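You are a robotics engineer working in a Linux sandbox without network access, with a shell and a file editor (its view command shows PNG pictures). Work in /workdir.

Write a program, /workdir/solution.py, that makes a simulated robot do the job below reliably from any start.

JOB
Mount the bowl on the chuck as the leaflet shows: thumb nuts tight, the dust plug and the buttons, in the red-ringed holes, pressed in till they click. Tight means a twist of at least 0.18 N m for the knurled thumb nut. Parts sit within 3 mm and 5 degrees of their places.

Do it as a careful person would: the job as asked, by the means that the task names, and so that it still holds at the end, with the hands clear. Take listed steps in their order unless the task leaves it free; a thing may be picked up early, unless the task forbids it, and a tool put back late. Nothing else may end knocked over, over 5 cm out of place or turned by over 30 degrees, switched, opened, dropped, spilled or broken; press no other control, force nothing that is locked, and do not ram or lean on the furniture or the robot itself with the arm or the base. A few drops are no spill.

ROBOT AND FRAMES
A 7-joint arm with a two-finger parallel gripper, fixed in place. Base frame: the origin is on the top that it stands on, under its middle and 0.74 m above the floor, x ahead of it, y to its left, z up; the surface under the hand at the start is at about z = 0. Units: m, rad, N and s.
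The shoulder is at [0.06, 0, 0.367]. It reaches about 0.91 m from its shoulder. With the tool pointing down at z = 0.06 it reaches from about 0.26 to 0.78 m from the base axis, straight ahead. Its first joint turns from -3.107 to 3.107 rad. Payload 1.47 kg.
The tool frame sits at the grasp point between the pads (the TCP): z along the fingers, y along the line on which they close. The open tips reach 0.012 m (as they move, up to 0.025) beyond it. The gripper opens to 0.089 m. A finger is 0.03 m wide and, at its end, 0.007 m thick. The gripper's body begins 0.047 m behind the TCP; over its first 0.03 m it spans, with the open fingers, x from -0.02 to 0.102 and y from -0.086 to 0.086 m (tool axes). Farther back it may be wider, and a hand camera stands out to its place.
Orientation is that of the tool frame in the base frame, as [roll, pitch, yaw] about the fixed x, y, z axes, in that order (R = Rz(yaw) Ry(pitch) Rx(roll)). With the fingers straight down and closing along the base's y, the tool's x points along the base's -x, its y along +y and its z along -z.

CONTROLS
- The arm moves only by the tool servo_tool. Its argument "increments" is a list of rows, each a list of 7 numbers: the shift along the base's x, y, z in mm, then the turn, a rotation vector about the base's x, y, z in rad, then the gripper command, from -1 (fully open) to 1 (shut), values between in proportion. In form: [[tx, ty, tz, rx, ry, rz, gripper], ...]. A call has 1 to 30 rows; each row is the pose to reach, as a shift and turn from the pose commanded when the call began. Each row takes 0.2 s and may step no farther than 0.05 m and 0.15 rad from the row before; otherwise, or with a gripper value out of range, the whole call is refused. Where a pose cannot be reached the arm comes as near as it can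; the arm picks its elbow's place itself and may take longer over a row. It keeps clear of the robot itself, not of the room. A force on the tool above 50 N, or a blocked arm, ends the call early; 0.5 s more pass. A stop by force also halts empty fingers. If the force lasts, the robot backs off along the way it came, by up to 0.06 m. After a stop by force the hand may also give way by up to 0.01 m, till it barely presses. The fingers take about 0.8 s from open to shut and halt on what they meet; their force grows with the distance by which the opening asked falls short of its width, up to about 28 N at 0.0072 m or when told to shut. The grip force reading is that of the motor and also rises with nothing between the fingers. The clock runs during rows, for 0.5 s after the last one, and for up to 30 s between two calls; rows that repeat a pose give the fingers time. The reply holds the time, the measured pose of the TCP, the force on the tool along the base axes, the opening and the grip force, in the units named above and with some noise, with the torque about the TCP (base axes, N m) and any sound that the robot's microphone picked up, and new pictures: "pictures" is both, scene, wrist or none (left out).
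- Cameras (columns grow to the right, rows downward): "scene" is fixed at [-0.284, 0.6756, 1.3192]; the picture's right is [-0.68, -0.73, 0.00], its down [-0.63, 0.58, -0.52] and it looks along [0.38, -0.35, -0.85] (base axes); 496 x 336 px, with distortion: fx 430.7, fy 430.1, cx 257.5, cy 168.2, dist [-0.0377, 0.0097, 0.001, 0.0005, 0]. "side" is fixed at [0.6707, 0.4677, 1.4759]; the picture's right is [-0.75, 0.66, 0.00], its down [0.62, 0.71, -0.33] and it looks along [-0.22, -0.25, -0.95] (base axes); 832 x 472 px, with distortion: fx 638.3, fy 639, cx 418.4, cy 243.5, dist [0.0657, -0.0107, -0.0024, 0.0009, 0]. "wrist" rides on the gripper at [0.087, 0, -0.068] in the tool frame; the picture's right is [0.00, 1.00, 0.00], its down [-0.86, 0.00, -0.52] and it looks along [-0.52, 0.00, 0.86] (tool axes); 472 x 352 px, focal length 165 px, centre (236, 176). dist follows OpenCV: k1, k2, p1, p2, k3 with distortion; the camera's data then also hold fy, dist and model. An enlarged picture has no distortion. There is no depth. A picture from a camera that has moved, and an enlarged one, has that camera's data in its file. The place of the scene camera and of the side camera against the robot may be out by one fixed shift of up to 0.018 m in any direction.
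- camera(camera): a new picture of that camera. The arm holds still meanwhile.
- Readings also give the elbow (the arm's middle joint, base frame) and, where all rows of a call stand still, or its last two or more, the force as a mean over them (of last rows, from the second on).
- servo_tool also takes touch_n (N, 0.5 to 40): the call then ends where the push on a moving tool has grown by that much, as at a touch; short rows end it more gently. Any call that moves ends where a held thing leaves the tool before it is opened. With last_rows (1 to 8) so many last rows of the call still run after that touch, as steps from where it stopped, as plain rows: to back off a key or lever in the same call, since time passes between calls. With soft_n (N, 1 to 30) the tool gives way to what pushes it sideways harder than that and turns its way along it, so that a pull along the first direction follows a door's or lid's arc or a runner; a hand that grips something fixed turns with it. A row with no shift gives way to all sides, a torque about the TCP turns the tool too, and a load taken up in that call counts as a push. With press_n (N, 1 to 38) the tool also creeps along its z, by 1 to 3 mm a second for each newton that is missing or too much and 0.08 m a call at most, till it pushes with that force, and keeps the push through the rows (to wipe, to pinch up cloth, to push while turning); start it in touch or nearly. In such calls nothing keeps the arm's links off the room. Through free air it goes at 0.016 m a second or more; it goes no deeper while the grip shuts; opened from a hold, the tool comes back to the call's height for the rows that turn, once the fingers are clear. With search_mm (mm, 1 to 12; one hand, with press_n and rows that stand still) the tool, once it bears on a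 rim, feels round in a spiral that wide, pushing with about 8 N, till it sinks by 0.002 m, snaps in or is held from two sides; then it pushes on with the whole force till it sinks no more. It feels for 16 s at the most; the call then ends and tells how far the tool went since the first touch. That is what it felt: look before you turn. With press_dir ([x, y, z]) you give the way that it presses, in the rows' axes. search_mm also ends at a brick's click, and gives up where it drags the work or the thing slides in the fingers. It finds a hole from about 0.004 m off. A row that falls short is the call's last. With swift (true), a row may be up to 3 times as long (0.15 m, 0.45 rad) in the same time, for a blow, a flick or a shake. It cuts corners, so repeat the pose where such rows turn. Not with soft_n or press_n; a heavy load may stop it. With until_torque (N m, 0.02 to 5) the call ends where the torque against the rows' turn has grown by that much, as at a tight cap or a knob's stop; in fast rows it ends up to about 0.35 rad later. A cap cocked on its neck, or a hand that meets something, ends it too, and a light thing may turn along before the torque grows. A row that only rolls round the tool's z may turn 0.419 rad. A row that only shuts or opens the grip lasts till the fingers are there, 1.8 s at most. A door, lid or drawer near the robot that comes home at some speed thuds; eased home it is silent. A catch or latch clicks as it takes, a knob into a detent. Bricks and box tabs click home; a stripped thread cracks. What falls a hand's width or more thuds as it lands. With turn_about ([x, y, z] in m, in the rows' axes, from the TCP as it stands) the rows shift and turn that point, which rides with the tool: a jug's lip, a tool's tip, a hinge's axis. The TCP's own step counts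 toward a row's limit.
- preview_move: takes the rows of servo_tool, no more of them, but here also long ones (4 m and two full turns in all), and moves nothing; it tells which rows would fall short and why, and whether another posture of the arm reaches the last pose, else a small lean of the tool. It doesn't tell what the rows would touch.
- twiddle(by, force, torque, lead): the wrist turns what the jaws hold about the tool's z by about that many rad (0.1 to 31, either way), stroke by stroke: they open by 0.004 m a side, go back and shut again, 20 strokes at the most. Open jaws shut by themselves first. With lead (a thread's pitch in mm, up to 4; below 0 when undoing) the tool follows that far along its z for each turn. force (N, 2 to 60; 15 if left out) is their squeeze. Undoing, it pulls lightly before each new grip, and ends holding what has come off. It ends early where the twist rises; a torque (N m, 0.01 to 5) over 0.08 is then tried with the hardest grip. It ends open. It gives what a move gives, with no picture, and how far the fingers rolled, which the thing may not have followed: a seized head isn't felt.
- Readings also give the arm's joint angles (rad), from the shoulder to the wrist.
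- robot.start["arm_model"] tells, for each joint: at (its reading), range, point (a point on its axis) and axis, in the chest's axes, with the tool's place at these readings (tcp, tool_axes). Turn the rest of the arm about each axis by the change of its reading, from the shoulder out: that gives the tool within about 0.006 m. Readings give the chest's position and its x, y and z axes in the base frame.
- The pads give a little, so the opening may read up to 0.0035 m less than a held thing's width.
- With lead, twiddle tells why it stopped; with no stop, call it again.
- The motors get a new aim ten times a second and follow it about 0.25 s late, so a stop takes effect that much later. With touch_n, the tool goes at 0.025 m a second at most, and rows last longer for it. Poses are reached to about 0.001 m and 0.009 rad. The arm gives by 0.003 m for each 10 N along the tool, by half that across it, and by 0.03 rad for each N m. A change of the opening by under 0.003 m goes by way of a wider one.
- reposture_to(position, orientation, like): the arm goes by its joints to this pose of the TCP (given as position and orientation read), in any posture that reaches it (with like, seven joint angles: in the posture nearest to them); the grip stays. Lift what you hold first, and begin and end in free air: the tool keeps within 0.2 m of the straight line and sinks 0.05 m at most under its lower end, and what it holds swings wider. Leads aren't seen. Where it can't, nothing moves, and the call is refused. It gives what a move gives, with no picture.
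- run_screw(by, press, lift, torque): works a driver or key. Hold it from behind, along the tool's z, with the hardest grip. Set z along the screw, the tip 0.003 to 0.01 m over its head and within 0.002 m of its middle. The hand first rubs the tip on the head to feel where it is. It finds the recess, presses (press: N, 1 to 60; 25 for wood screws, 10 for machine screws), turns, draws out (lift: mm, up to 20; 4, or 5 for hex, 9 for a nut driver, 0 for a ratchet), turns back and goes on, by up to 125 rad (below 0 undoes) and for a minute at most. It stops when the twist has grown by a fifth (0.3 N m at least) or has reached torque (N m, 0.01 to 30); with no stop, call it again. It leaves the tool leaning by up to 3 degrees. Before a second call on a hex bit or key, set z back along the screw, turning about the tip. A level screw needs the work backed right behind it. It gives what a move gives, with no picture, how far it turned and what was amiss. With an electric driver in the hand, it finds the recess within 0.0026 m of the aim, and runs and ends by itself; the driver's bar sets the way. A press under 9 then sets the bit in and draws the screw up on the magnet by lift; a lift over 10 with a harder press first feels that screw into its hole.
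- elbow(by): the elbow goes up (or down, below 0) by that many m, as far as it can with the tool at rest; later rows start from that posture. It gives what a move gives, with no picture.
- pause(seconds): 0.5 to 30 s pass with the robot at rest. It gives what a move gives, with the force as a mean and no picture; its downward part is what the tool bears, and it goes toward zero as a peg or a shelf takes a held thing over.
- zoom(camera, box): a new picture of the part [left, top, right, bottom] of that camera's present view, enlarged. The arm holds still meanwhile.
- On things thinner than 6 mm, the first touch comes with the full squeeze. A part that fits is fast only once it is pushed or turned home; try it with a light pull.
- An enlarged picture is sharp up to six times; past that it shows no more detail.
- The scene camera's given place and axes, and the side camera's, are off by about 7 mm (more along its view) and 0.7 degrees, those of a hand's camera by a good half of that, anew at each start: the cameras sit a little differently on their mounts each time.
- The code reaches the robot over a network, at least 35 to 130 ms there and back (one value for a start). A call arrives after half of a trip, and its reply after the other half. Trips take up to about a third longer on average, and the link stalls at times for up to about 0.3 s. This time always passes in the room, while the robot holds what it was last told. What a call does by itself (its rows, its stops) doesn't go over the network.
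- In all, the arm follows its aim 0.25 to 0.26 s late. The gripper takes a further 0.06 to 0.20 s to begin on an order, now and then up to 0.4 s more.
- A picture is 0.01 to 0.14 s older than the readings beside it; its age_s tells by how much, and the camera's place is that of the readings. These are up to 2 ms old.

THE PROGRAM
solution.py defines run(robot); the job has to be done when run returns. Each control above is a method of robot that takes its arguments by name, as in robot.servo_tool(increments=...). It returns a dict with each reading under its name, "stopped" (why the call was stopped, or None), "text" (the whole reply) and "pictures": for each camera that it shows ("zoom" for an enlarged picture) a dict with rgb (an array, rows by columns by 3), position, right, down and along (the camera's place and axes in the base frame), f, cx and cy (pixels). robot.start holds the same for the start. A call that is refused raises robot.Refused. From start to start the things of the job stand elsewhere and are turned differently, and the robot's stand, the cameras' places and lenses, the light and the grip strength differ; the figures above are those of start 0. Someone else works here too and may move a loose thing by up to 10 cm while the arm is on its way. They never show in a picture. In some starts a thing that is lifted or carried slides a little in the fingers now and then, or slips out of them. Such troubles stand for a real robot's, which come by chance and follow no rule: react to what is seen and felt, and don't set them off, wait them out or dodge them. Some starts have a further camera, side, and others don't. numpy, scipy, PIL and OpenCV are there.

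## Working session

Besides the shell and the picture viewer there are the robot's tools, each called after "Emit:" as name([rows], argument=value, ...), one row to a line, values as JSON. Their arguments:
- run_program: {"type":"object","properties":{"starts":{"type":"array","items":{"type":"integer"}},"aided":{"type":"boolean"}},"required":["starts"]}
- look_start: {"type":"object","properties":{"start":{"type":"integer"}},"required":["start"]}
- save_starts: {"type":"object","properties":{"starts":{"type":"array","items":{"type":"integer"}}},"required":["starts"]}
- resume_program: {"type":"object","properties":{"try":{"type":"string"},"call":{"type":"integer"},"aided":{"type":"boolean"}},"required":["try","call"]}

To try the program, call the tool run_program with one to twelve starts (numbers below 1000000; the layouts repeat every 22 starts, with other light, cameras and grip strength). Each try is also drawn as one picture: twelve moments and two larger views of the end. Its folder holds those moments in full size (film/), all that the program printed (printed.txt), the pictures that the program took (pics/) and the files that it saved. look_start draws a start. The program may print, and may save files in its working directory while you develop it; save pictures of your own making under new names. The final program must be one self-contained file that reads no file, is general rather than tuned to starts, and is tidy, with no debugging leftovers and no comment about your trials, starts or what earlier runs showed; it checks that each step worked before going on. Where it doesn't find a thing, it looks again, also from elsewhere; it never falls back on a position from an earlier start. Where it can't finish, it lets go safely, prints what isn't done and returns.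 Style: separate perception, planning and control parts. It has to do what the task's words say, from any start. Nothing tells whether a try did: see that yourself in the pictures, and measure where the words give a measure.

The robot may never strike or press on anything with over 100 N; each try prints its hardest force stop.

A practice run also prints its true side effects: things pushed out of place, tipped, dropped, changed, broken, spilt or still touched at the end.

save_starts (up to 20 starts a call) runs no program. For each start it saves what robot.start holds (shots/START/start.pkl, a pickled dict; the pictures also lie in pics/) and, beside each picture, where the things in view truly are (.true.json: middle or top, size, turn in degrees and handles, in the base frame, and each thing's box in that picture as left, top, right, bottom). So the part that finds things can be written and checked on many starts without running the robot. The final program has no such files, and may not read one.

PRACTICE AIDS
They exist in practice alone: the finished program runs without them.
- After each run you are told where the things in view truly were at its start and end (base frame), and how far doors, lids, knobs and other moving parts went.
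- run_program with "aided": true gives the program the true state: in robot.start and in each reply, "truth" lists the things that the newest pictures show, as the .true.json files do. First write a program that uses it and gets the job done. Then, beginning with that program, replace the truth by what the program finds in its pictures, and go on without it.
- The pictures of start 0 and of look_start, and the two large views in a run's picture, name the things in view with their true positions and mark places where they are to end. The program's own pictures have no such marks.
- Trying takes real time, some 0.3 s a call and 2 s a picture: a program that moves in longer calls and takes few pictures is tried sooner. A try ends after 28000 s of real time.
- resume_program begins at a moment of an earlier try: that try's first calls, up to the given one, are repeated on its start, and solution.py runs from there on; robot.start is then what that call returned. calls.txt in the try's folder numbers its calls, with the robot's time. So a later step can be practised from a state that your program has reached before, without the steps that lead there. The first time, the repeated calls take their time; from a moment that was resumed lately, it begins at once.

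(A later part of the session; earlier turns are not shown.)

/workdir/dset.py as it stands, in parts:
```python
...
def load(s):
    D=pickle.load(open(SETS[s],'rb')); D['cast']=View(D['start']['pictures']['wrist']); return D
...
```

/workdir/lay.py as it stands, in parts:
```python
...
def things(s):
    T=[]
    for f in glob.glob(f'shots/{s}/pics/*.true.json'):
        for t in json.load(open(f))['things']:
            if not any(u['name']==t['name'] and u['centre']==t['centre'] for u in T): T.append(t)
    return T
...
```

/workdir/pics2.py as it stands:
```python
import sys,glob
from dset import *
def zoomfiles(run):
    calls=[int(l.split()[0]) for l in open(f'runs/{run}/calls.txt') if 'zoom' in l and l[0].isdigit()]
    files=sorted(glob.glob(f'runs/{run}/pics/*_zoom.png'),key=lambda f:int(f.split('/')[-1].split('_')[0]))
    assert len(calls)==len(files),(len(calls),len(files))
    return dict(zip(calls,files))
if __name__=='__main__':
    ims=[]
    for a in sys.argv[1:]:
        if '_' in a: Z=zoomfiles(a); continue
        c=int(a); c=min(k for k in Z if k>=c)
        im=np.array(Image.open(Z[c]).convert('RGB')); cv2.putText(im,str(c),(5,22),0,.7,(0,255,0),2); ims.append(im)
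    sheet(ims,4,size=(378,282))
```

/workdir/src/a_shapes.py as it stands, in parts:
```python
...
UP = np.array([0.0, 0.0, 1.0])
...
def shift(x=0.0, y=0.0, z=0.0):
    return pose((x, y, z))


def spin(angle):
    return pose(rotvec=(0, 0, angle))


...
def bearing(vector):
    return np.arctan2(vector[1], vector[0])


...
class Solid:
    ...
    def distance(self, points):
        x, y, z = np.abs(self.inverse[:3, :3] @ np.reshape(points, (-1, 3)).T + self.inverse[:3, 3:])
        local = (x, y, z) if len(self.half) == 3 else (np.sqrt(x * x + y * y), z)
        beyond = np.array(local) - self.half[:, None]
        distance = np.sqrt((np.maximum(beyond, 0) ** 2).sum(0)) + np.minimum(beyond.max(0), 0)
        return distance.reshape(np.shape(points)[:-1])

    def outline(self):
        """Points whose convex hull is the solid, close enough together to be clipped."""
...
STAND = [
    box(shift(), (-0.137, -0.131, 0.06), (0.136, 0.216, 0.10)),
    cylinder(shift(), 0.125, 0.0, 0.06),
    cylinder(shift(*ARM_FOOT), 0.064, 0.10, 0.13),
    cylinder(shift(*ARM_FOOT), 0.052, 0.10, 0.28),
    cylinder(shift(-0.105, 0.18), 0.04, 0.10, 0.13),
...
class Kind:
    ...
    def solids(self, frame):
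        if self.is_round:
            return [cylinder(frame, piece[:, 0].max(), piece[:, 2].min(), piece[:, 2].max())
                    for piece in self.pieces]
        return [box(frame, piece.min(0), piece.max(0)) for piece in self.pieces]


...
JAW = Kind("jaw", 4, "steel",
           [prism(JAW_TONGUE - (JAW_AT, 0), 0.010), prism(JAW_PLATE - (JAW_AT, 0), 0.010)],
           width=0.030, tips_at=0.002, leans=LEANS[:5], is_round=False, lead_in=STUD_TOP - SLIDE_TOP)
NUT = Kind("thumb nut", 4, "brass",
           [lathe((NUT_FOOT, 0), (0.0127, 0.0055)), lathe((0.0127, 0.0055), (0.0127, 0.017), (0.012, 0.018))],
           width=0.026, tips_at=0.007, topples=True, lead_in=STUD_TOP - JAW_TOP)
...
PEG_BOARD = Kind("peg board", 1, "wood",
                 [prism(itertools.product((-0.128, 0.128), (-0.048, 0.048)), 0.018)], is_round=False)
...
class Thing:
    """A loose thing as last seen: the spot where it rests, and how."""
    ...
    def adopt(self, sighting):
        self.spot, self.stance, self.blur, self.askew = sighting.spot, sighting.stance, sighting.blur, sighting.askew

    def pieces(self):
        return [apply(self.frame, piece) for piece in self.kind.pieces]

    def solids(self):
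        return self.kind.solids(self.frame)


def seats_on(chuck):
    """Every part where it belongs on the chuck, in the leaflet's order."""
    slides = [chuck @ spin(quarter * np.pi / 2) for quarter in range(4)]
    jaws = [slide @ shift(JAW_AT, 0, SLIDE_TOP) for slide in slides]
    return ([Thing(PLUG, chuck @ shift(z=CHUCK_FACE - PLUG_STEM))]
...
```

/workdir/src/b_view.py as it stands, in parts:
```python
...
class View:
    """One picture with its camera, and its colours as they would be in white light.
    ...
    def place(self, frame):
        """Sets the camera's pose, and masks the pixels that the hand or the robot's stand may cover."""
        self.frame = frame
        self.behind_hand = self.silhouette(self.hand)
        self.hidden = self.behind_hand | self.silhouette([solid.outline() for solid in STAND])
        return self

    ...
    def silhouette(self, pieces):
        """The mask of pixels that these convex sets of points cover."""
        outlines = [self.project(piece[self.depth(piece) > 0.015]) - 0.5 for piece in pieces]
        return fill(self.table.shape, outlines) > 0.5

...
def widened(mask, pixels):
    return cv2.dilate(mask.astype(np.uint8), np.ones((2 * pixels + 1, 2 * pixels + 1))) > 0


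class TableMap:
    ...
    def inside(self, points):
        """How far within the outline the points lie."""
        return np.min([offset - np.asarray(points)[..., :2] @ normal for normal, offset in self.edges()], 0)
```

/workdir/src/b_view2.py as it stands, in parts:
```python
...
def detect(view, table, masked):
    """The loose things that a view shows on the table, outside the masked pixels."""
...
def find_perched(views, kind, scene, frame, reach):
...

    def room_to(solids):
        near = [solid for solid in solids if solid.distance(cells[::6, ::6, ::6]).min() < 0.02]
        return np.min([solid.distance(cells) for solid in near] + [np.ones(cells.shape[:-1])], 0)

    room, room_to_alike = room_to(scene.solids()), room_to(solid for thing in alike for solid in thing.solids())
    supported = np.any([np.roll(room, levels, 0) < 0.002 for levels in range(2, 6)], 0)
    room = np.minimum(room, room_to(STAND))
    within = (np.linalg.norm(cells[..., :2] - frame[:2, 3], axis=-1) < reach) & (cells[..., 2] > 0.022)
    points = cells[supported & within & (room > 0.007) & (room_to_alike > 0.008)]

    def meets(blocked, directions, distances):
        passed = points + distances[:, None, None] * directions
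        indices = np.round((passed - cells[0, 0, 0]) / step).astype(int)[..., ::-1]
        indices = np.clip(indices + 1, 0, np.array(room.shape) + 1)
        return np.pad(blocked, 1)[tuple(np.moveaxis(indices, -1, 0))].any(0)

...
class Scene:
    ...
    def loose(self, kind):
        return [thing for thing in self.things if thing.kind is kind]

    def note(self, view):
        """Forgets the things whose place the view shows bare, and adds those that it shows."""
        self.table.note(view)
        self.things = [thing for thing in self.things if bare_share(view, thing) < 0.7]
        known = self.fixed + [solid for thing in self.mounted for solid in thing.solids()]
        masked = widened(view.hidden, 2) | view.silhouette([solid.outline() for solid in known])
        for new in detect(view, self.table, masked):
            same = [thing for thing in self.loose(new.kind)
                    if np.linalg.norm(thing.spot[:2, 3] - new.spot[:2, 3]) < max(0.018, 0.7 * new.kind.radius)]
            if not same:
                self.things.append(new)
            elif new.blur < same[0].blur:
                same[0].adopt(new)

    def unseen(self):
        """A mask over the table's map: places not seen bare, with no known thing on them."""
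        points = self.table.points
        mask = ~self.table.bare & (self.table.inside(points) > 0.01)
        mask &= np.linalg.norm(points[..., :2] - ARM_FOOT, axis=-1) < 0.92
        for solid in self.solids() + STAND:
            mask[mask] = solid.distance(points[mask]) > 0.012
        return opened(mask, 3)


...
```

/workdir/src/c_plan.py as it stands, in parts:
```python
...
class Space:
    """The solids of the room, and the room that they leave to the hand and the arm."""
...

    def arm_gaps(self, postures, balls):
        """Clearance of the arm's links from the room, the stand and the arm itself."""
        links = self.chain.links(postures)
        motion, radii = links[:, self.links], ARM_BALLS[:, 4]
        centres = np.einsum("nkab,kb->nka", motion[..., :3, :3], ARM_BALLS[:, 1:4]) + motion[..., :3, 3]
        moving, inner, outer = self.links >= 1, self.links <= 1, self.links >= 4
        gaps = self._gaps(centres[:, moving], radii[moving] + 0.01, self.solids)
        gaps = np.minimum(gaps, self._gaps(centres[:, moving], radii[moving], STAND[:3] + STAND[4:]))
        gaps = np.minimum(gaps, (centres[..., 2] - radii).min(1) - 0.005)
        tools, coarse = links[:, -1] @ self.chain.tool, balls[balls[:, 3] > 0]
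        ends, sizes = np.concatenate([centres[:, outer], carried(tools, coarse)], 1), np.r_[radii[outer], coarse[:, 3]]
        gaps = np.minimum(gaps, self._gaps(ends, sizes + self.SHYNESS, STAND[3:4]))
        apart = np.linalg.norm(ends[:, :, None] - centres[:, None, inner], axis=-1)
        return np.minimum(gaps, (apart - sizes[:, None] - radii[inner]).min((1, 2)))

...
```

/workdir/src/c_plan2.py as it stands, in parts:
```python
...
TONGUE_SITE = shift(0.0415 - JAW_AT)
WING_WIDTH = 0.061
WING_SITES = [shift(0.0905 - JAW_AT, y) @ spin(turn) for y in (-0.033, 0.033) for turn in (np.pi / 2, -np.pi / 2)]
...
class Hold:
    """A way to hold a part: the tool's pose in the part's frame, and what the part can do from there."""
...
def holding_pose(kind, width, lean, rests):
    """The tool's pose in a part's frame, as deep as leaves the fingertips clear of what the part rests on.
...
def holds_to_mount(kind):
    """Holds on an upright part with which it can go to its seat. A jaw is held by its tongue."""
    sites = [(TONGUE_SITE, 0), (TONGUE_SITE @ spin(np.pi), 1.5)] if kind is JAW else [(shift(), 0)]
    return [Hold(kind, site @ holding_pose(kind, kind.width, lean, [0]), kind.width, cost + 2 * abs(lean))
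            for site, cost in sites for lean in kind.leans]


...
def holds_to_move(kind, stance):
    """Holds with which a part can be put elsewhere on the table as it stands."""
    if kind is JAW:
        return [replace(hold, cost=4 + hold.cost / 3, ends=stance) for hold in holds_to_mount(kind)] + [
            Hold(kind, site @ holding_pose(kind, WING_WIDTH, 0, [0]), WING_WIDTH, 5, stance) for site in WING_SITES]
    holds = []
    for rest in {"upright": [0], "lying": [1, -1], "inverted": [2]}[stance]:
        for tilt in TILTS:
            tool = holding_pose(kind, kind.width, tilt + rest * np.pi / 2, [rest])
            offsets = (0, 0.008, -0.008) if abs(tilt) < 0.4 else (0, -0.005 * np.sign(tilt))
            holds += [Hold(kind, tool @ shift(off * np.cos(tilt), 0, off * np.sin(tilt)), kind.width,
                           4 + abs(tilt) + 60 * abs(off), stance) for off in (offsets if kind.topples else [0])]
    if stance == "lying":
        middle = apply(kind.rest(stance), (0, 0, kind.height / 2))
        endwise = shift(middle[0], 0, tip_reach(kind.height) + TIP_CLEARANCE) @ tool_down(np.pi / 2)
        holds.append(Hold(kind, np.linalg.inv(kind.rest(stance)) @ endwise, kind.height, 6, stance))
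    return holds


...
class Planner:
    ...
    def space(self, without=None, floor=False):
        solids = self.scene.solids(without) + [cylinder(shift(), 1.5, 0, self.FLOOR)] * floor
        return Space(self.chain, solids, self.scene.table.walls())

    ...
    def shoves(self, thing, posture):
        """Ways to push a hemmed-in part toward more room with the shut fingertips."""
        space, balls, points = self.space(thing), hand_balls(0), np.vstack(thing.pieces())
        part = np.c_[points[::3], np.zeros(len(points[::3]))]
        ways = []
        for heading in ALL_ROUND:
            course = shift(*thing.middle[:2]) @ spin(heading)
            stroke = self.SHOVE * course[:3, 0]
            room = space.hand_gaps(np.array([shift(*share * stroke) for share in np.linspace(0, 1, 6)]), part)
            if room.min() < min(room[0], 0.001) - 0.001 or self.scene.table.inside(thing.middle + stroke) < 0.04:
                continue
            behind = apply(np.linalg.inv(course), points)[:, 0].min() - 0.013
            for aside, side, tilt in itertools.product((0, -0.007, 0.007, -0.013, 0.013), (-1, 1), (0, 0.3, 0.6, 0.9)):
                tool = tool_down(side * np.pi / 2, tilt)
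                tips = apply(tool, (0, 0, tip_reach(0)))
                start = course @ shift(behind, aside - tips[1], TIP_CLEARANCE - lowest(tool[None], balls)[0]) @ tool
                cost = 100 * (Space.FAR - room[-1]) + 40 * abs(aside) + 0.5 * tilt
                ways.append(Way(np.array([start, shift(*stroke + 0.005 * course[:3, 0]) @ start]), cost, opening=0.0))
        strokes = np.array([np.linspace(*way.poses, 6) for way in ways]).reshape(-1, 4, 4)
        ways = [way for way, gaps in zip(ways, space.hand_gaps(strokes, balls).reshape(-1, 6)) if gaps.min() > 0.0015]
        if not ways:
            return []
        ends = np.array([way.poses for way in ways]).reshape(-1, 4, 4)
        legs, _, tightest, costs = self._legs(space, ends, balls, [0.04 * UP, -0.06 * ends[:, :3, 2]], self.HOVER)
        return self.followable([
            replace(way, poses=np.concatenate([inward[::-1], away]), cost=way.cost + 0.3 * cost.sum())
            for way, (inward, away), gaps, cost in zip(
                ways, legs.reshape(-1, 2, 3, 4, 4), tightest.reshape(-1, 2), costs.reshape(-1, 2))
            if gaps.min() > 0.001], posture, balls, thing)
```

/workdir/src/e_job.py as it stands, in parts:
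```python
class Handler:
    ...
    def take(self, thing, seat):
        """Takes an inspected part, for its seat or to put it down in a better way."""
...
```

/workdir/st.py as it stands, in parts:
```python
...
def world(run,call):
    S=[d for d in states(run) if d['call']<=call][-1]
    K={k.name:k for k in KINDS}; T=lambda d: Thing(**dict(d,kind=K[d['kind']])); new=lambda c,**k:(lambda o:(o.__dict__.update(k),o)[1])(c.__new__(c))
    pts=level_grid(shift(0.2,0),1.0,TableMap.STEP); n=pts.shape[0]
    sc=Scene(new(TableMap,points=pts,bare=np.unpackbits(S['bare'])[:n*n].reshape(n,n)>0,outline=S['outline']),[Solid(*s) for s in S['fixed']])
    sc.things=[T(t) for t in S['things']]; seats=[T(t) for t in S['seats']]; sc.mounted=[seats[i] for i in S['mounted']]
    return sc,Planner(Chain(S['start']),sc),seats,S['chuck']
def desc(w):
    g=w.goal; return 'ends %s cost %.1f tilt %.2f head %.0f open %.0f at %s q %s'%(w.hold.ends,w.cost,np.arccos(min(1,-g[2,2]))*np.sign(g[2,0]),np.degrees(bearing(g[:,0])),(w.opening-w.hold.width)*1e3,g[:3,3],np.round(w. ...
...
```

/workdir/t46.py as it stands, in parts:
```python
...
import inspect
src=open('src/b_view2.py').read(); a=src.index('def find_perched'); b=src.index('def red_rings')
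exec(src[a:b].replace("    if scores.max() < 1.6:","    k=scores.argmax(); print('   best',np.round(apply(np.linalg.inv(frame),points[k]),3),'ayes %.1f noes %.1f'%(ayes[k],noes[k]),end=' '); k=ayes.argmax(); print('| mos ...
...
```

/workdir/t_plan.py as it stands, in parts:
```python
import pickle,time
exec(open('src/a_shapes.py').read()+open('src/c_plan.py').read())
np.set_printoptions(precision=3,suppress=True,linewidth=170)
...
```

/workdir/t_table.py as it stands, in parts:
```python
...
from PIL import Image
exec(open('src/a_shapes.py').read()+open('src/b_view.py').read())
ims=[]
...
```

View /workdir/tmp/m.png

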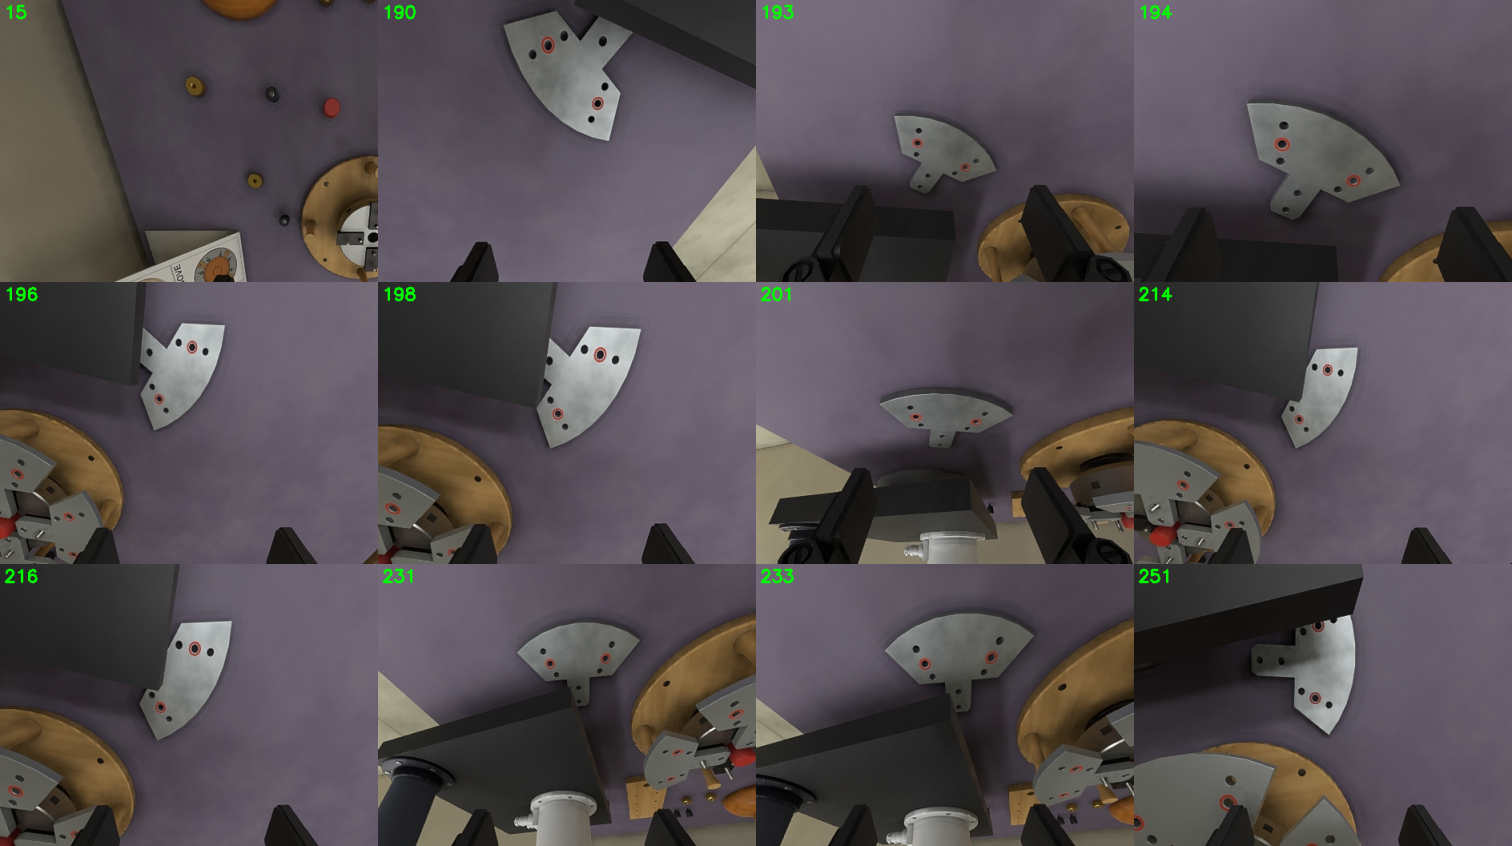

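```bash
cd /workdir && python pics2.py 043_start117 647 650 654 656 660 690 693 695 725 726 729 733; cat st.py; grep -n "take jaw\|way: ends\|no way" runs/035_start3/log.txt | sed -n 3,20p | cut -c1-150
```

```text
from dset import *
def states(run): return [d for d in pickle.load(open(f'runs/{run}/data.pkl','rb')) if d['tag']=='state']
def world(run,call):
    S=[d for d in states(run) if d['call']<=call][-1]
    K={k.name:k for k in KINDS}; T=lambda d: Thing(**dict(d,kind=K[d['kind']])); new=lambda c,**k:(lambda o:(o.__dict__.update(k),o)[1])(c.__new__(c))
    pts=level_grid(shift(0.2,0),1.0,TableMap.STEP); n=pts.shape[0]
    sc=Scene(new(TableMap,points=pts,bare=np.unpackbits(S['bare'])[:n*n].reshape(n,n)>0,outline=S['outline']),[Solid(*s) for s in S['fixed']])
    sc.things=[T(t) for t in S['things']]; seats=[T(t) for t in S['seats']]; sc.mounted=[seats[i] for i in S['mounted']]
    return sc,Planner(Chain(S['start']),sc),seats,S['chuck']
def desc(w):
    g=w.goal; return 'ends %s cost %.1f tilt %.2f head %.0f open %.0f at %s q %s'%(w.hold.ends,w.cost,np.arccos(min(1,-g[2,2]))*np.sign(g[2,0]),np.degrees(bearing(g[:,0])),(w.opening-w.hold.width)*1e3,g[:3,3],np.round(w.posture,1))
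Q=np.array([0,0,0,2,0,1.1,0])
114:   way: ends seated cost 0.0 tilt 0.00 open 16 goal [ 0.402  -0.1255  0.05  ]
123:   way: ends seated cost 1.6 tilt 0.00 open 16 goal [0.3298 0.0691 0.1189]
141:== take jaw upright [0.3952 0.3386]
144:   way: ends seated cost 0.1 tilt 0.00 open 16 goal [0.4086 0.3146 0.0268]
154:   way: ends seated cost 0.4 tilt -0.00 open 16 goal [0.3706 0.0711 0.116 ]
175:== take jaw upright [0.1241 0.2651]
178:   way: ends seated cost 2.4 tilt -0.35 open 16 goal [0.1122 0.2469 0.0304]
188:   way: ends seated cost 1.5 tilt -0.35 open 16 goal [0.3303 0.1165 0.1193]
209:== take jaw upright [0.1572 0.489 ]
212:   way: ends seated cost 0.6 tilt 0.00 open 16 goal [0.1528 0.5161 0.0268]
222:   way: ends seated cost 1.8 tilt 0.00 open 16 goal [0.2883 0.0701 0.1146]
242:== take jaw upright [0.4623 0.5664]
245:   way: ends seated cost 0.8 tilt -0.20 open 16 goal [0.4815 0.5811 0.0293]
256:   way: ends seated cost 2.2 tilt -0.20 open 16 goal [0.3292 0.0246 0.1182]
280:   way: ends seated cost 0.1 tilt 0.00 open 16 goal [ 0.536  -0.0131  0.032 ]
289:   way: ends seated cost 0.9 tilt 0.00 open 16 goal [0.3772 0.0703 0.131 ]
322:   way: ends seated cost 0.1 tilt 0.00 open 16 goal [ 0.3494 -0.2717  0.032 ]
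331:   way: ends seated cost 1.4 tilt -0.00 open 16 goal [0.3301 0.1157 0.1294]
```

View /workdir/tmp/m.png

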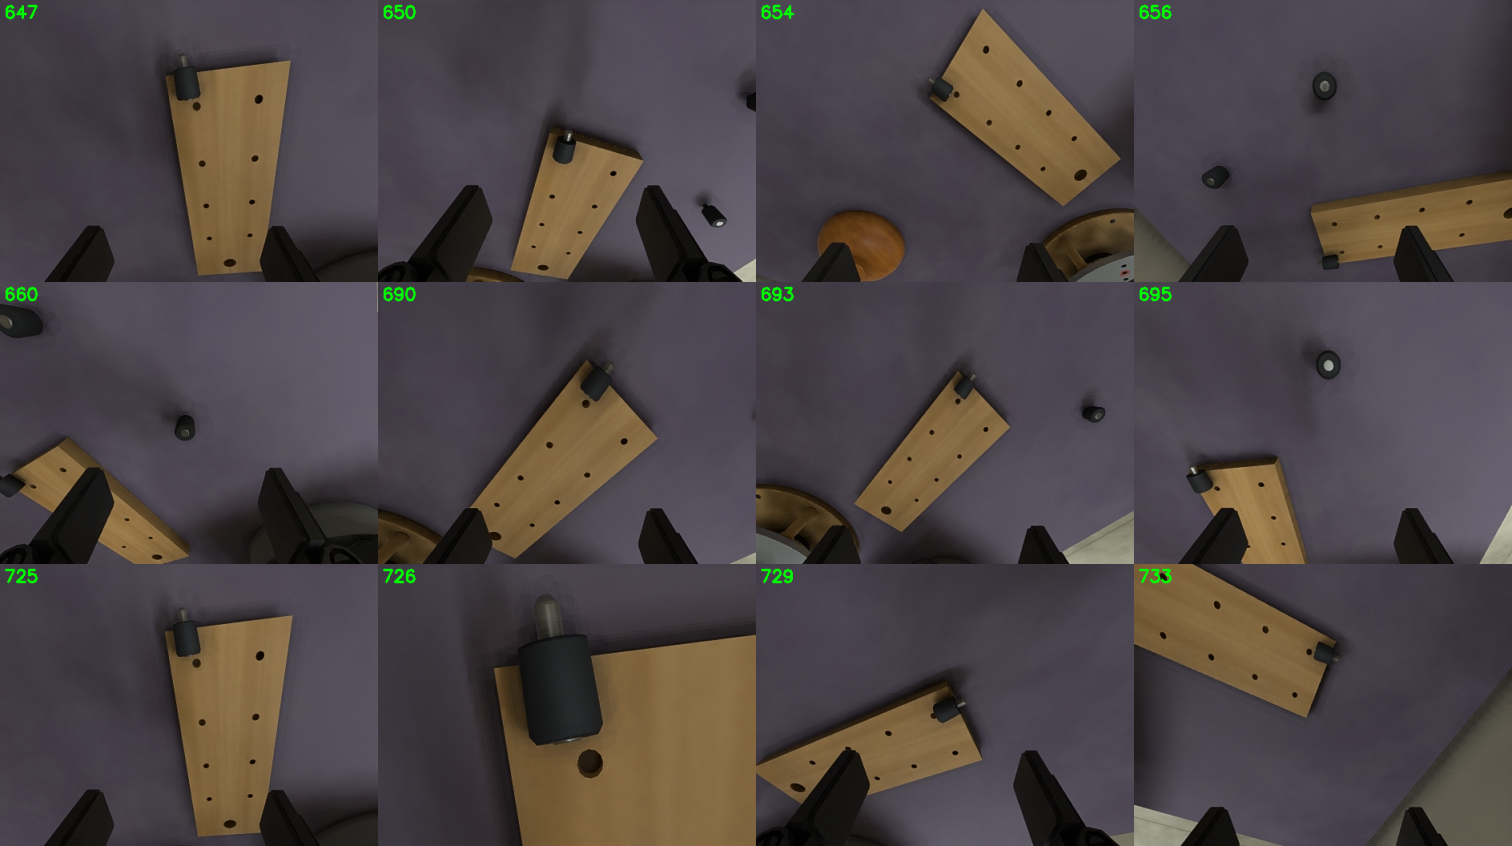

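```bash
cd /workdir && awk '$1>440&&$1<650{printf "%s:%s ", $1, substr($4,1,2)} END {print ""}' runs/043_start117/calls.txt | cut -c1-2500; python pics2.py 043_start117 6 7 9 10 540 560 575 590 600 610 620 635
```

```text
441:zo 442:re 443:zo 444:re 445:zo 446:re 447:zo 448:zo 449:re 450:zo 451:zo 452:se 453:re 454:re 455:pr 456:zo 457:se 458:se 459:se 460:se 461:se 462:re 463:re 464:pr 465:se 466:se 467:se 468:se 469:se 470:zo 471:se 472:re 473:pr 474:se 475:se 476:se 477:re 478:re 479:se 480:zo 481:zo 482:re 483:zo 484:zo 485:se 486:re 487:pr 488:zo 489:se 490:se 491:se 492:se 493:se 494:re 495:pr 496:se 497:se 498:se 499:se 500:se 501:se 502:zo 503:se 504:re 505:pr 506:se 507:se 508:se 509:re 510:re 511:se 512:zo 513:zo 514:re 515:zo 516:zo 517:se 518:re 519:pr 520:zo 521:se 522:se 523:se 524:se 525:se 526:re 527:re 528:pr 529:se 530:se 531:se 532:se 533:se 534:se 535:zo 536:se 537:re 538:pr 539:se 540:se 541:se 542:re 543:re 544:se 545:zo 546:zo 547:re 548:zo 549:zo 550:se 551:re 552:pr 553:zo 554:se 555:se 556:se 557:se 558:se 559:re 560:pr 561:se 562:se 563:se 564:se 565:se 566:se 567:zo 568:se 569:re 570:pr 571:se 572:se 573:se 574:re 575:re 576:se 577:zo 578:zo 579:re 580:zo 581:zo 582:se 583:re 584:pr 585:zo 586:se 587:se 588:se 589:se 590:se 591:re 592:se 593:zo 594:re 595:zo 596:zo 597:re 598:zo 599:zo 600:se 601:re 602:pr 603:zo 604:se 605:se 606:se 607:se 608:se 609:re 610:re 611:re 612:se 613:zo 614:re 615:zo 616:zo 617:re 618:zo 619:zo 620:se 621:re 622:re 623:pr 624:zo 625:se 626:se 627:se 628:se 629:se 630:re 631:pr 632:se 633:se 634:se 635:se 636:se 637:se 638:zo 639:se 640:re 641:pr 642:se 643:se 644:se 645:re 646:se 647:zo 648:zo 649:re 
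```

View /workdir/tmp/m.png

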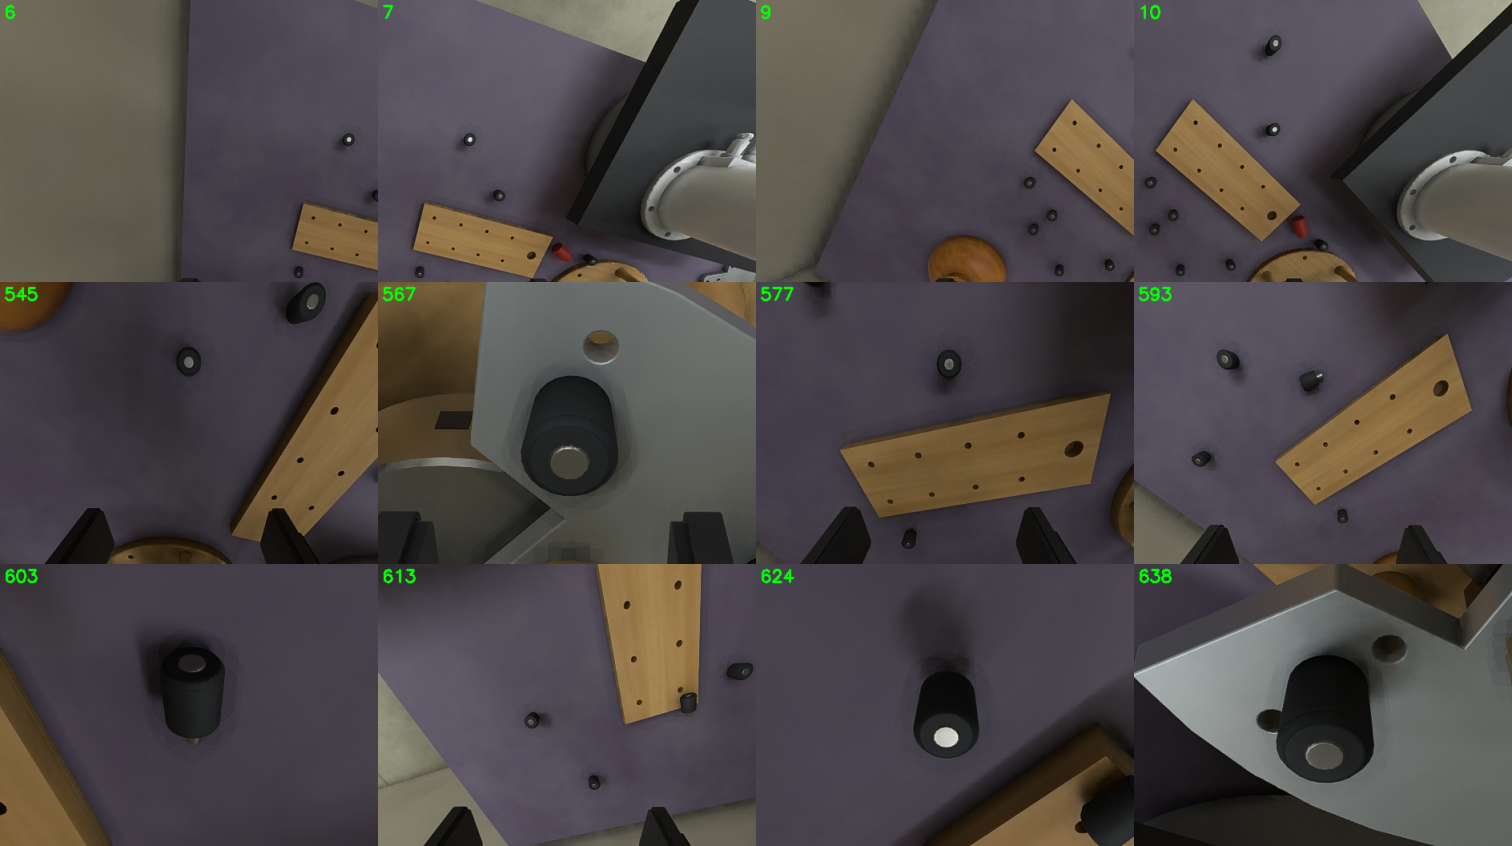

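```bash
cd /workdir && cat dset.py | head -30; cat > t52.py <<'EOF'
from st import *
import time
sc,pl,seats,C=world('035_start3',145)
print([(t.kind.name,t.spot[:2,3].round(3),round(np.degrees(t.heading))) for t in sc.loose(JAW)], len(sc.mounted))
j=min(sc.loose(JAW),key=lambda t:np.linalg.norm(t.spot[:2,3]-(.124,.265))); seat=[s for s in seats if s not in sc.mounted][0]
base=j.spot.copy()
for d in [(0,0,0),(0,-.001,0),(0,-.002,0),(.002,-.004,0),(0,-.01,0),(0,-.02,0),(0,-.03,0),(0,-.04,0),(.018,-.09,.31)]:
    j.spot=shift(d[0],d[1])@base@spin(d[2]); t=time.time(); w=pl.take(j,seat,Q); print(d,len(w),desc(w[0]) if w else '', '%.1fs'%(time.time()-t))
    if not w:
        s=pl.shoves(j,Q)
        if s: print('    shove',(s[0].poses[3]-s[0].poses[2])[:2,3],'cost %.1f'%s[0].cost)
EOF
python t52.py
```

```text
import pickle,time,glob,sys
from PIL import Image
exec(''.join(open(f).read() for f in sorted(glob.glob('src/[abc]_*.py'))))
np.set_printoptions(precision=4,suppress=True,linewidth=170)
SETS={int(f.split('start')[1].split('/')[0]):f for f in glob.glob('runs/01[678]_start*/data.pkl')}
def load(s):
    D=pickle.load(open(SETS[s],'rb')); D['cast']=View(D['start']['pictures']['wrist']); return D
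def sheet(ims,cols,name='tmp/m.png',size=None):
    if size: ims=[cv2.resize(i,size,interpolation=cv2.INTER_AREA) for i in ims]
    ims=list(ims)+[ims[0]*0]*(-len(ims)%cols)
    Image.fromarray(np.vstack([np.hstack(ims[i:i+cols]) for i in range(0,len(ims),cols)])).save(name)
def full(s):
    D=load(s); S=[View(p,D['cast']) for tag,p,*_ in D['shots'] if tag=='survey']; D['fixed']=[View(p) for k,p in D['start']['pictures'].items() if k!='wrist']
    tm=TableMap(S+D['fixed']); V=[View(p,D['cast']) for tag,p,*_ in D['shots'] if tag=='chuck']
    mount=np.linalg.inv(pose(D['start']['position'],Rotation.from_euler('xyz',D['start']['orientation']).as_rotvec()))@D['cast'].given
    for v,x in zip(S+V,D['shots']): v.frame=v.given=x[2]@mount
    f=f'tmp/calb{s}.pkl'
    try: C,seat=pickle.load(open(f,'rb'))
    except: C,seat=calibrate(V+S,find_chuck(S,tm)); pickle.dump((C,seat),open(f,'wb'))
    P=[(tag[1],View(p,D['cast']),T,w) for tag,p,T,w,q in D['shots'] if tag[0]=='part']
    for p in P: p[1].given=p[2]@mount
    for v in S+V+[p[1] for p in P]: v.frame=v.given@seat
    for v,(tag,p,T,w,q) in zip(S+V+[p[1] for p in P],D['shots']): v.hand=[apply(T,x) for x in hand_pieces(w)]; v.place(v.frame)
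    D.update(S=S,V=V,P=P,C=C,seat=seat,tm=TableMap(S+D['fixed'])); return D
[('jaw', array([0.463, 0.569]), -140), ('jaw', array([0.127, 0.266]), 58), ('jaw', array([0.158, 0.489]), -82)] 2
(0, 0, 0) 94 ends seated cost 2.2 tilt -0.35 head 58 open 16 at [0.1154 0.2473 0.0304] q [ 1.3  0.1 -0.   2.6  0.1  0.8  0.2] 0.5s
(0, -0.001, 0) 94 ends seated cost 2.4 tilt -0.35 head 58 open 16 at [0.1154 0.2463 0.0304] q [ 1.3  0.1 -0.   2.6  0.1  0.8  0.2] 0.5s
(0, -0.002, 0) 93 ends seated cost 2.6 tilt -0.35 head 58 open 16 at [0.1154 0.2453 0.0304] q [ 1.3  0.  -0.   2.6  0.1  0.8  0.2] 0.5s
(0.002, -0.004, 0) 59 ends seated cost 2.8 tilt -0.35 head 58 open 16 at [0.1174 0.2433 0.0304] q [ 1.3  0.  -0.   2.6  0.1  0.8  0.1] 0.4s
(0, -0.01, 0) 60 ends seated cost 4.3 tilt -0.35 head 58 open 16 at [0.1154 0.2373 0.0304] q [1.3 0.  0.  2.7 0.1 0.8 0.1] 0.4s
(0, -0.02, 0) 0  0.4s
    shove [ 0.0104 -0.0386] cost 0.6
(0, -0.03, 0) 0  0.3s
    shove [ 0.0104 -0.0386] cost 0.9
(0, -0.04, 0) 0  0.3s
    shove [ 0.02   -0.0346] cost 0.9
(0.018, -0.09, 0.31) 19 ends upright cost 9.5 tilt 0.00 head -14 open 16 at [0.182  0.1887 0.0227] q [ 0.6 -0.3  0.5  3.1  0.5  0.4  1. ] 0.3s
```

```bash
cd /workdir && python pics2.py 043_start113 24 25 27 28 111 112 114 115 126 128 190 191
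```

```text
(no output)
```

View /workdir/tmp/m.png

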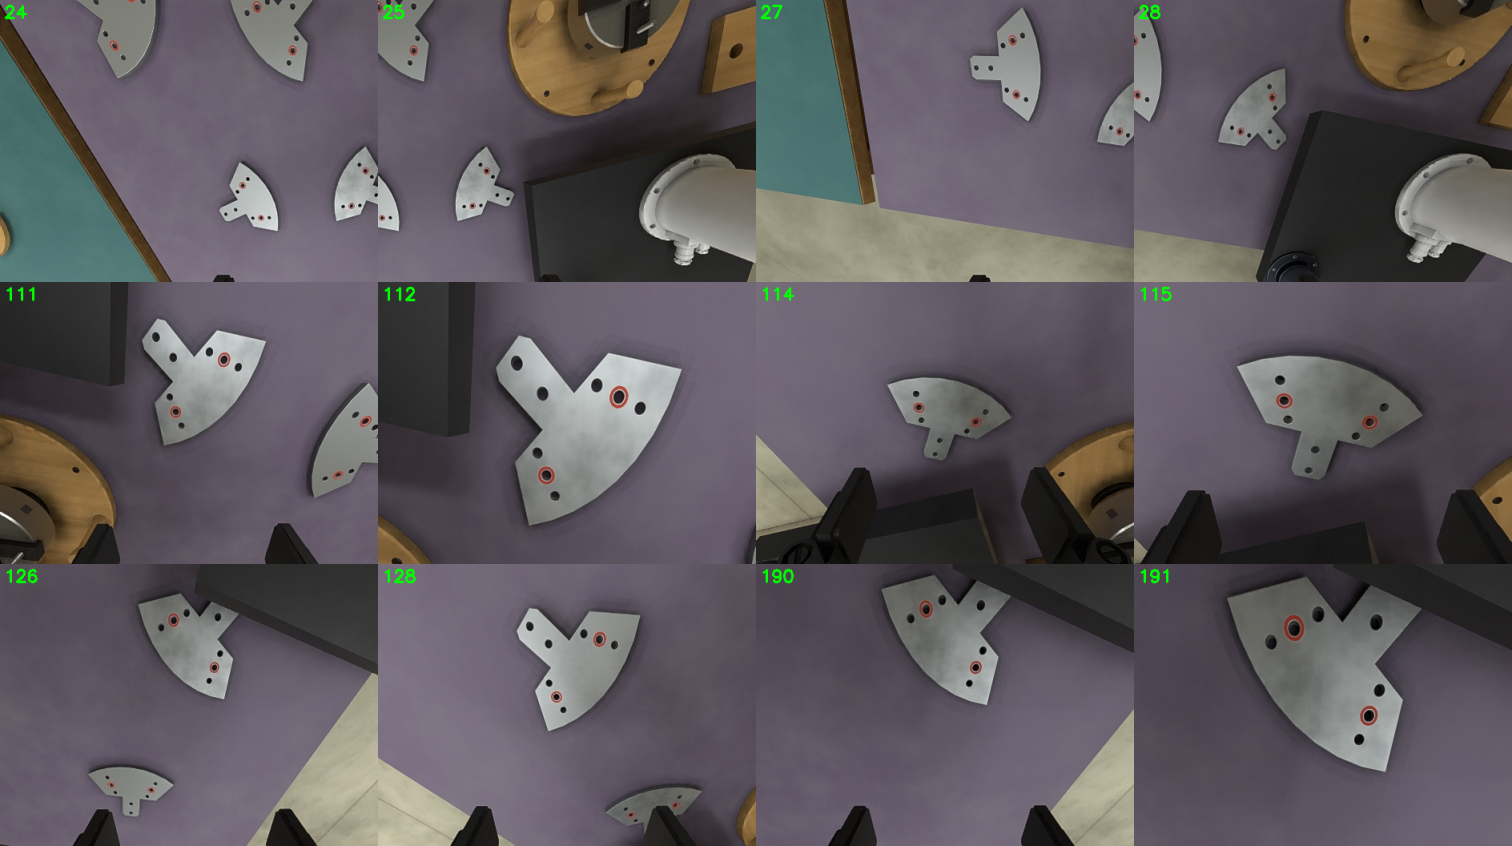

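```bash
cd /workdir && cat > t53.py <<'EOF'
from st import *
from pics2 import zoomfiles
import json
def pic(f):
    p=json.load(open(f[:-4]+'.json')); p['rgb']=np.array(Image.open(f).convert('RGB')); return p
def lens(run): return View(pic(sorted(glob.glob(f'runs/{run}/pics/*_wrist.png'))[0]))
def getview(run,call,L=None,Z=None):
    v=View(pic((Z or zoomfiles(run))[call]),L or lens(run)); return v.place(v.given)
if __name__=='__main__':
    run='043_start113'; sc,pl,seats,C=world('035_start3',145); Z=zoomfiles(run); L=lens(run)
    for c in [c for c in Z if c<130 or 186<c<203]:
        v=getview(run,c,L,Z); m=widened(v.hidden,2)|v.silhouette([s.outline() for s in sc.fixed])
        T=[t for t in detect(v,sc.table,m) if np.linalg.norm(t.spot[:2,3]-(.124,.265))<.15]
        if T: print(c,[(t.kind.name,t.spot[:2,3].round(3).tolist(),round(np.degrees(t.heading))) for t in T])
EOF
ls runs/043_start113/pics | head -8; python t53.py
```

```text
000_scene.json
000_scene.png
000_side.json
000_side.png
000_wrist.json
000_wrist.png
003_zoom.json
003_zoom.png
21 [('jaw', [0.125, 0.263], 55), ('thumb nut', [0.117, 0.311], 0)]
22 [('jaw', [0.126, 0.263], 57)]
24 [('jaw', [0.127, 0.263], 55)]
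25 [('jaw', [0.127, 0.264], 57)]
28 [('jaw', [0.128, 0.265], 55)]
101 [('jaw', [0.126, 0.266], 58)]
111 [('jaw', [0.122, 0.269], 57)]
112 [('jaw', [0.122, 0.269], 57)]
114 [('jaw', [0.128, 0.267], 57)]
115 [('jaw', [0.128, 0.267], 57), ('button', [0.215, 0.146], 0)]
126 [('jaw', [0.116, 0.233], 65)]
190 [('jaw', [0.116, 0.232], 63)]
191 [('jaw', [0.116, 0.232], 63)]
193 [('jaw', [0.121, 0.238], 65), ('button', [0.023, 0.183], 0)]
194 [('jaw', [0.121, 0.238], 65), ('button', [0.023, 0.182], 0), ('button', [0.262, 0.207], 0), ('button', [0.153, 0.135], 0)]
196 [('jaw', [0.115, 0.238], 65)]
198 [('jaw', [0.115, 0.238], 65)]
199 [('jaw', [0.116, 0.238], 65)]
```

```bash
cd /workdir && cat > t54.py <<'EOF'
from st import *
sc,pl,seats,C=world('035_start3',145)
j=min(sc.loose(JAW),key=lambda t:np.linalg.norm(t.spot[:2,3]-(.124,.265))); seat=[s for s in seats if s not in sc.mounted][0]
j.spot=shift(.124,.265)@spin(np.radians(57))
print('without phantom',len(pl.take(j,seat,Q))); sc.things.append(Thing(NUT,shift(.117,.311))); print('with',len(pl.take(j,seat,Q)))
EOF
python t54.py
cat > t55.py <<'EOF'
from st import *
sc,pl,seats,C=world('035_start3',145); seat=[s for s in seats if s not in sc.mounted][0]
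j=sc.loose(JAW)[0]; sc.things=[j]+[t for t in sc.things if t.kind is not JAW]
rng=np.random.default_rng(1); res=[]; t0=time.time()
while len(res)<int(sys.argv[1]):
    p=rng.uniform((-.12,.16),(.2,.29)); j.spot=shift(*p)@spin(rng.uniform(-np.pi,np.pi)); P=np.vstack(j.pieces())
    if np.linalg.norm(p)<.21 or min(s.distance(P).min() for s in sc.fixed+STAND[1:2])<.005 or sc.table.inside(P).min()<0: continue
    start=j.spot.copy(); out=''
    for n in range(5):
        w=pl.take(j,seat,Q)
        if w: out+='T%.0f'%w[0].cost; break
        s=pl.shoves(j,Q)
        if not s: out+='X'; break
        d=(s[0].poses[3]-s[0].poses[2])[:3,3]; j.spot=shift(*d*.8)@j.spot; out+='s'
    res.append(out)
    if 'T' not in out: print(p.round(3),round(np.degrees(bearing(start[:,0]))),out,j.spot[:2,3].round(3))
print(collections.Counter(r.split('T')[0]+'T'*('T' in r) for r in res),'%.0fs'%(time.time()-t0))
EOF
python t55.py 100
```

```text
without phantom 59
with 0
[0.145 0.213] 18 sssss [0.131 0.176]
[0.043 0.226] 91 sssss [0.141 0.118]
[0.132 0.185] 109 ssX [0.148 0.123]
[0.146 0.168] 117 sssss [0.115 0.187]
[-0.003  0.218] -48 sssss [-0.034  0.21 ]
[-0.021  0.211] 159 sssss [-0.055  0.195]
[0.128 0.229] 40 sssss [0.132 0.182]
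[-0.051  0.214] -13 sssss [-0.019  0.214]
[0.04  0.215] 27 sssss [0.127 0.184]
[0.119 0.176] 110 ssX [0.151 0.121]
[0.146 0.183] 46 sssss [0.114 0.183]
[-0.064  0.223] -45 sssss [0.094 0.207]
[0.147 0.167] 118 sssss [0.11  0.179]
[0.082 0.21 ] 63 sssss [0.097 0.184]
[-0.055  0.206] 16 sssss [-0.026  0.181]
[-0.057  0.222] -41 sssss [-0.025  0.222]
[0.098 0.217] -30 ssssX [0.137 0.101]
[0.107 0.2  ] 5 sssss [0.139 0.124]
[-0.037  0.211] 12 sssss [-0.008  0.186]
[0.122 0.201] -50 sssss [0.14  0.171]
[0.05  0.207] 138 sssss [0.143 0.182]
Counter({'T': 77, 'sssss': 18, 'ssX': 2, 'sT': 1, 'ssT': 1, 'ssssX': 1}) 171s
```

```bash
cd /workdir && python - <<'EOF'
def sub(p, old, new):
    s=open(p).read(); assert s.count(old)==1, old; open(p,'w').write(s.replace(old,new))
# 1 two things cannot stand on the same place
sub('src/a_shapes.py','''    def solids(self):
        return self.kind.solids(self.frame)
''','''    def solids(self):
        return self.kind.solids(self.frame)

    def covers(self, point):
        """Whether the point lies within its outline, as seen from above."""
        hulls = [cv2.convexHull(piece[:, :2].astype(np.float32)) for piece in self.pieces()]
        return any(cv2.pointPolygonTest(hull, point[:2].tolist(), False) > 0 for hull in hulls)
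''')
sub('src/b_view2.py','''        for new in detect(view, self.table, masked):
            same = [thing for thing in self.loose(new.kind)
                    if np.linalg.norm(thing.spot[:2, 3] - new.spot[:2, 3]) < max(0.018, 0.7 * new.kind.radius)]
            if not same:
                self.things.append(new)
            elif new.blur < same[0].blur:
                same[0].adopt(new)
''','''        for new in detect(view, self.table, masked):
            same = [thing for thing in self.loose(new.kind) if np.linalg.norm(thing.spot[:2, 3] - new.spot[:2, 3])
                    < (0.04 if thing.perched else max(0.018, 0.7 * new.kind.radius))]
            if not same:
                self.things.append(new)
            elif new.blur < same[0].blur:
                same[0].adopt(new)
        self.things = [thing for thing in self.things if not self.is_covered(thing)]

    def flat_things(self):
        return self.loose(PEG_BOARD) + self.loose(JAW)

    def is_covered(self, thing):
        """Whether a small part cannot stand on the table where it seems to: it is glare, or it lies on top."""
        return thing.kind.topples and not thing.perched and any(
            flat.covers(thing.middle) for flat in self.flat_things())
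''')
sub('src/b_view2.py','(cells[..., 2] > 0.022)','(cells[..., 2] > 0.018)')
# 2 steeper holds on a jaw
sub('src/c_plan2.py','''        return [replace(hold, cost=4 + hold.cost / 3, ends=stance) for hold in holds_to_mount(kind)] + [
            Hold(kind, site @ holding_pose(kind, WING_WIDTH, 0, [0]), WING_WIDTH, 5, stance) for site in WING_SITES]
''','''        grips = [(site, kind.width, cost + 4) for site, cost in ((TONGUE_SITE, 0), (TONGUE_SITE @ spin(np.pi), 0.5))]
        grips += [(site, WING_WIDTH, 5) for site in WING_SITES]
        return [Hold(kind, site @ holding_pose(kind, width, tilt, [0]), width, cost + 6 * tilt ** 2, stance)
                for site, width, cost in grips for tilt in (*JAW.leans, 0.5, -0.5, 0.7, -0.7, 0.9)
                if width == kind.width or abs(tilt) < 0.6]
''')
# 3 shoves mind what overhangs
sub('src/c_plan2.py','''        part = np.c_[points[::3], np.zeros(len(points[::3]))]
        ways = []
''','''        part = np.c_[points[::3], np.zeros(len(points[::3]))]
        ways, headroom = [], space.headroom(points)
''')
sub('src/c_plan2.py','''            if room.min() < min(room[0], 0.001) - 0.001 or self.scene.table.inside(thing.middle + stroke) < 0.04:
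                continue
''','''            gain = space.headroom(points + stroke) - headroom
            if (room.min() < min(room[0], 0.001) - 0.001 or gain < -0.002
                    or self.scene.table.inside(thing.middle + stroke) < 0.04):
                continue
''')
sub('src/c_plan2.py','''cost = 100 * (Space.FAR - room[-1]) + 40''','''cost = 100 * (Space.FAR - room[-1]) - 150 * gain + 40''')
sub('src/c_plan.py','''    def arm_gaps(self''','''    def headroom(self, points):
        """The mean room that a hand has over these points, at the level of the stand's plate and of the jaws."""
        lifted = points * (1, 1, 0) + 0.09 * UP
        return np.min([solid.distance(lifted) for solid in self.solids + STAND], 0).clip(max=0.06).mean()

    def arm_gaps(self''')
EOF
python t55.py 100
```

```text
Counter({'T': 93, 'sT': 4, 'ssT': 3}) 74s
```

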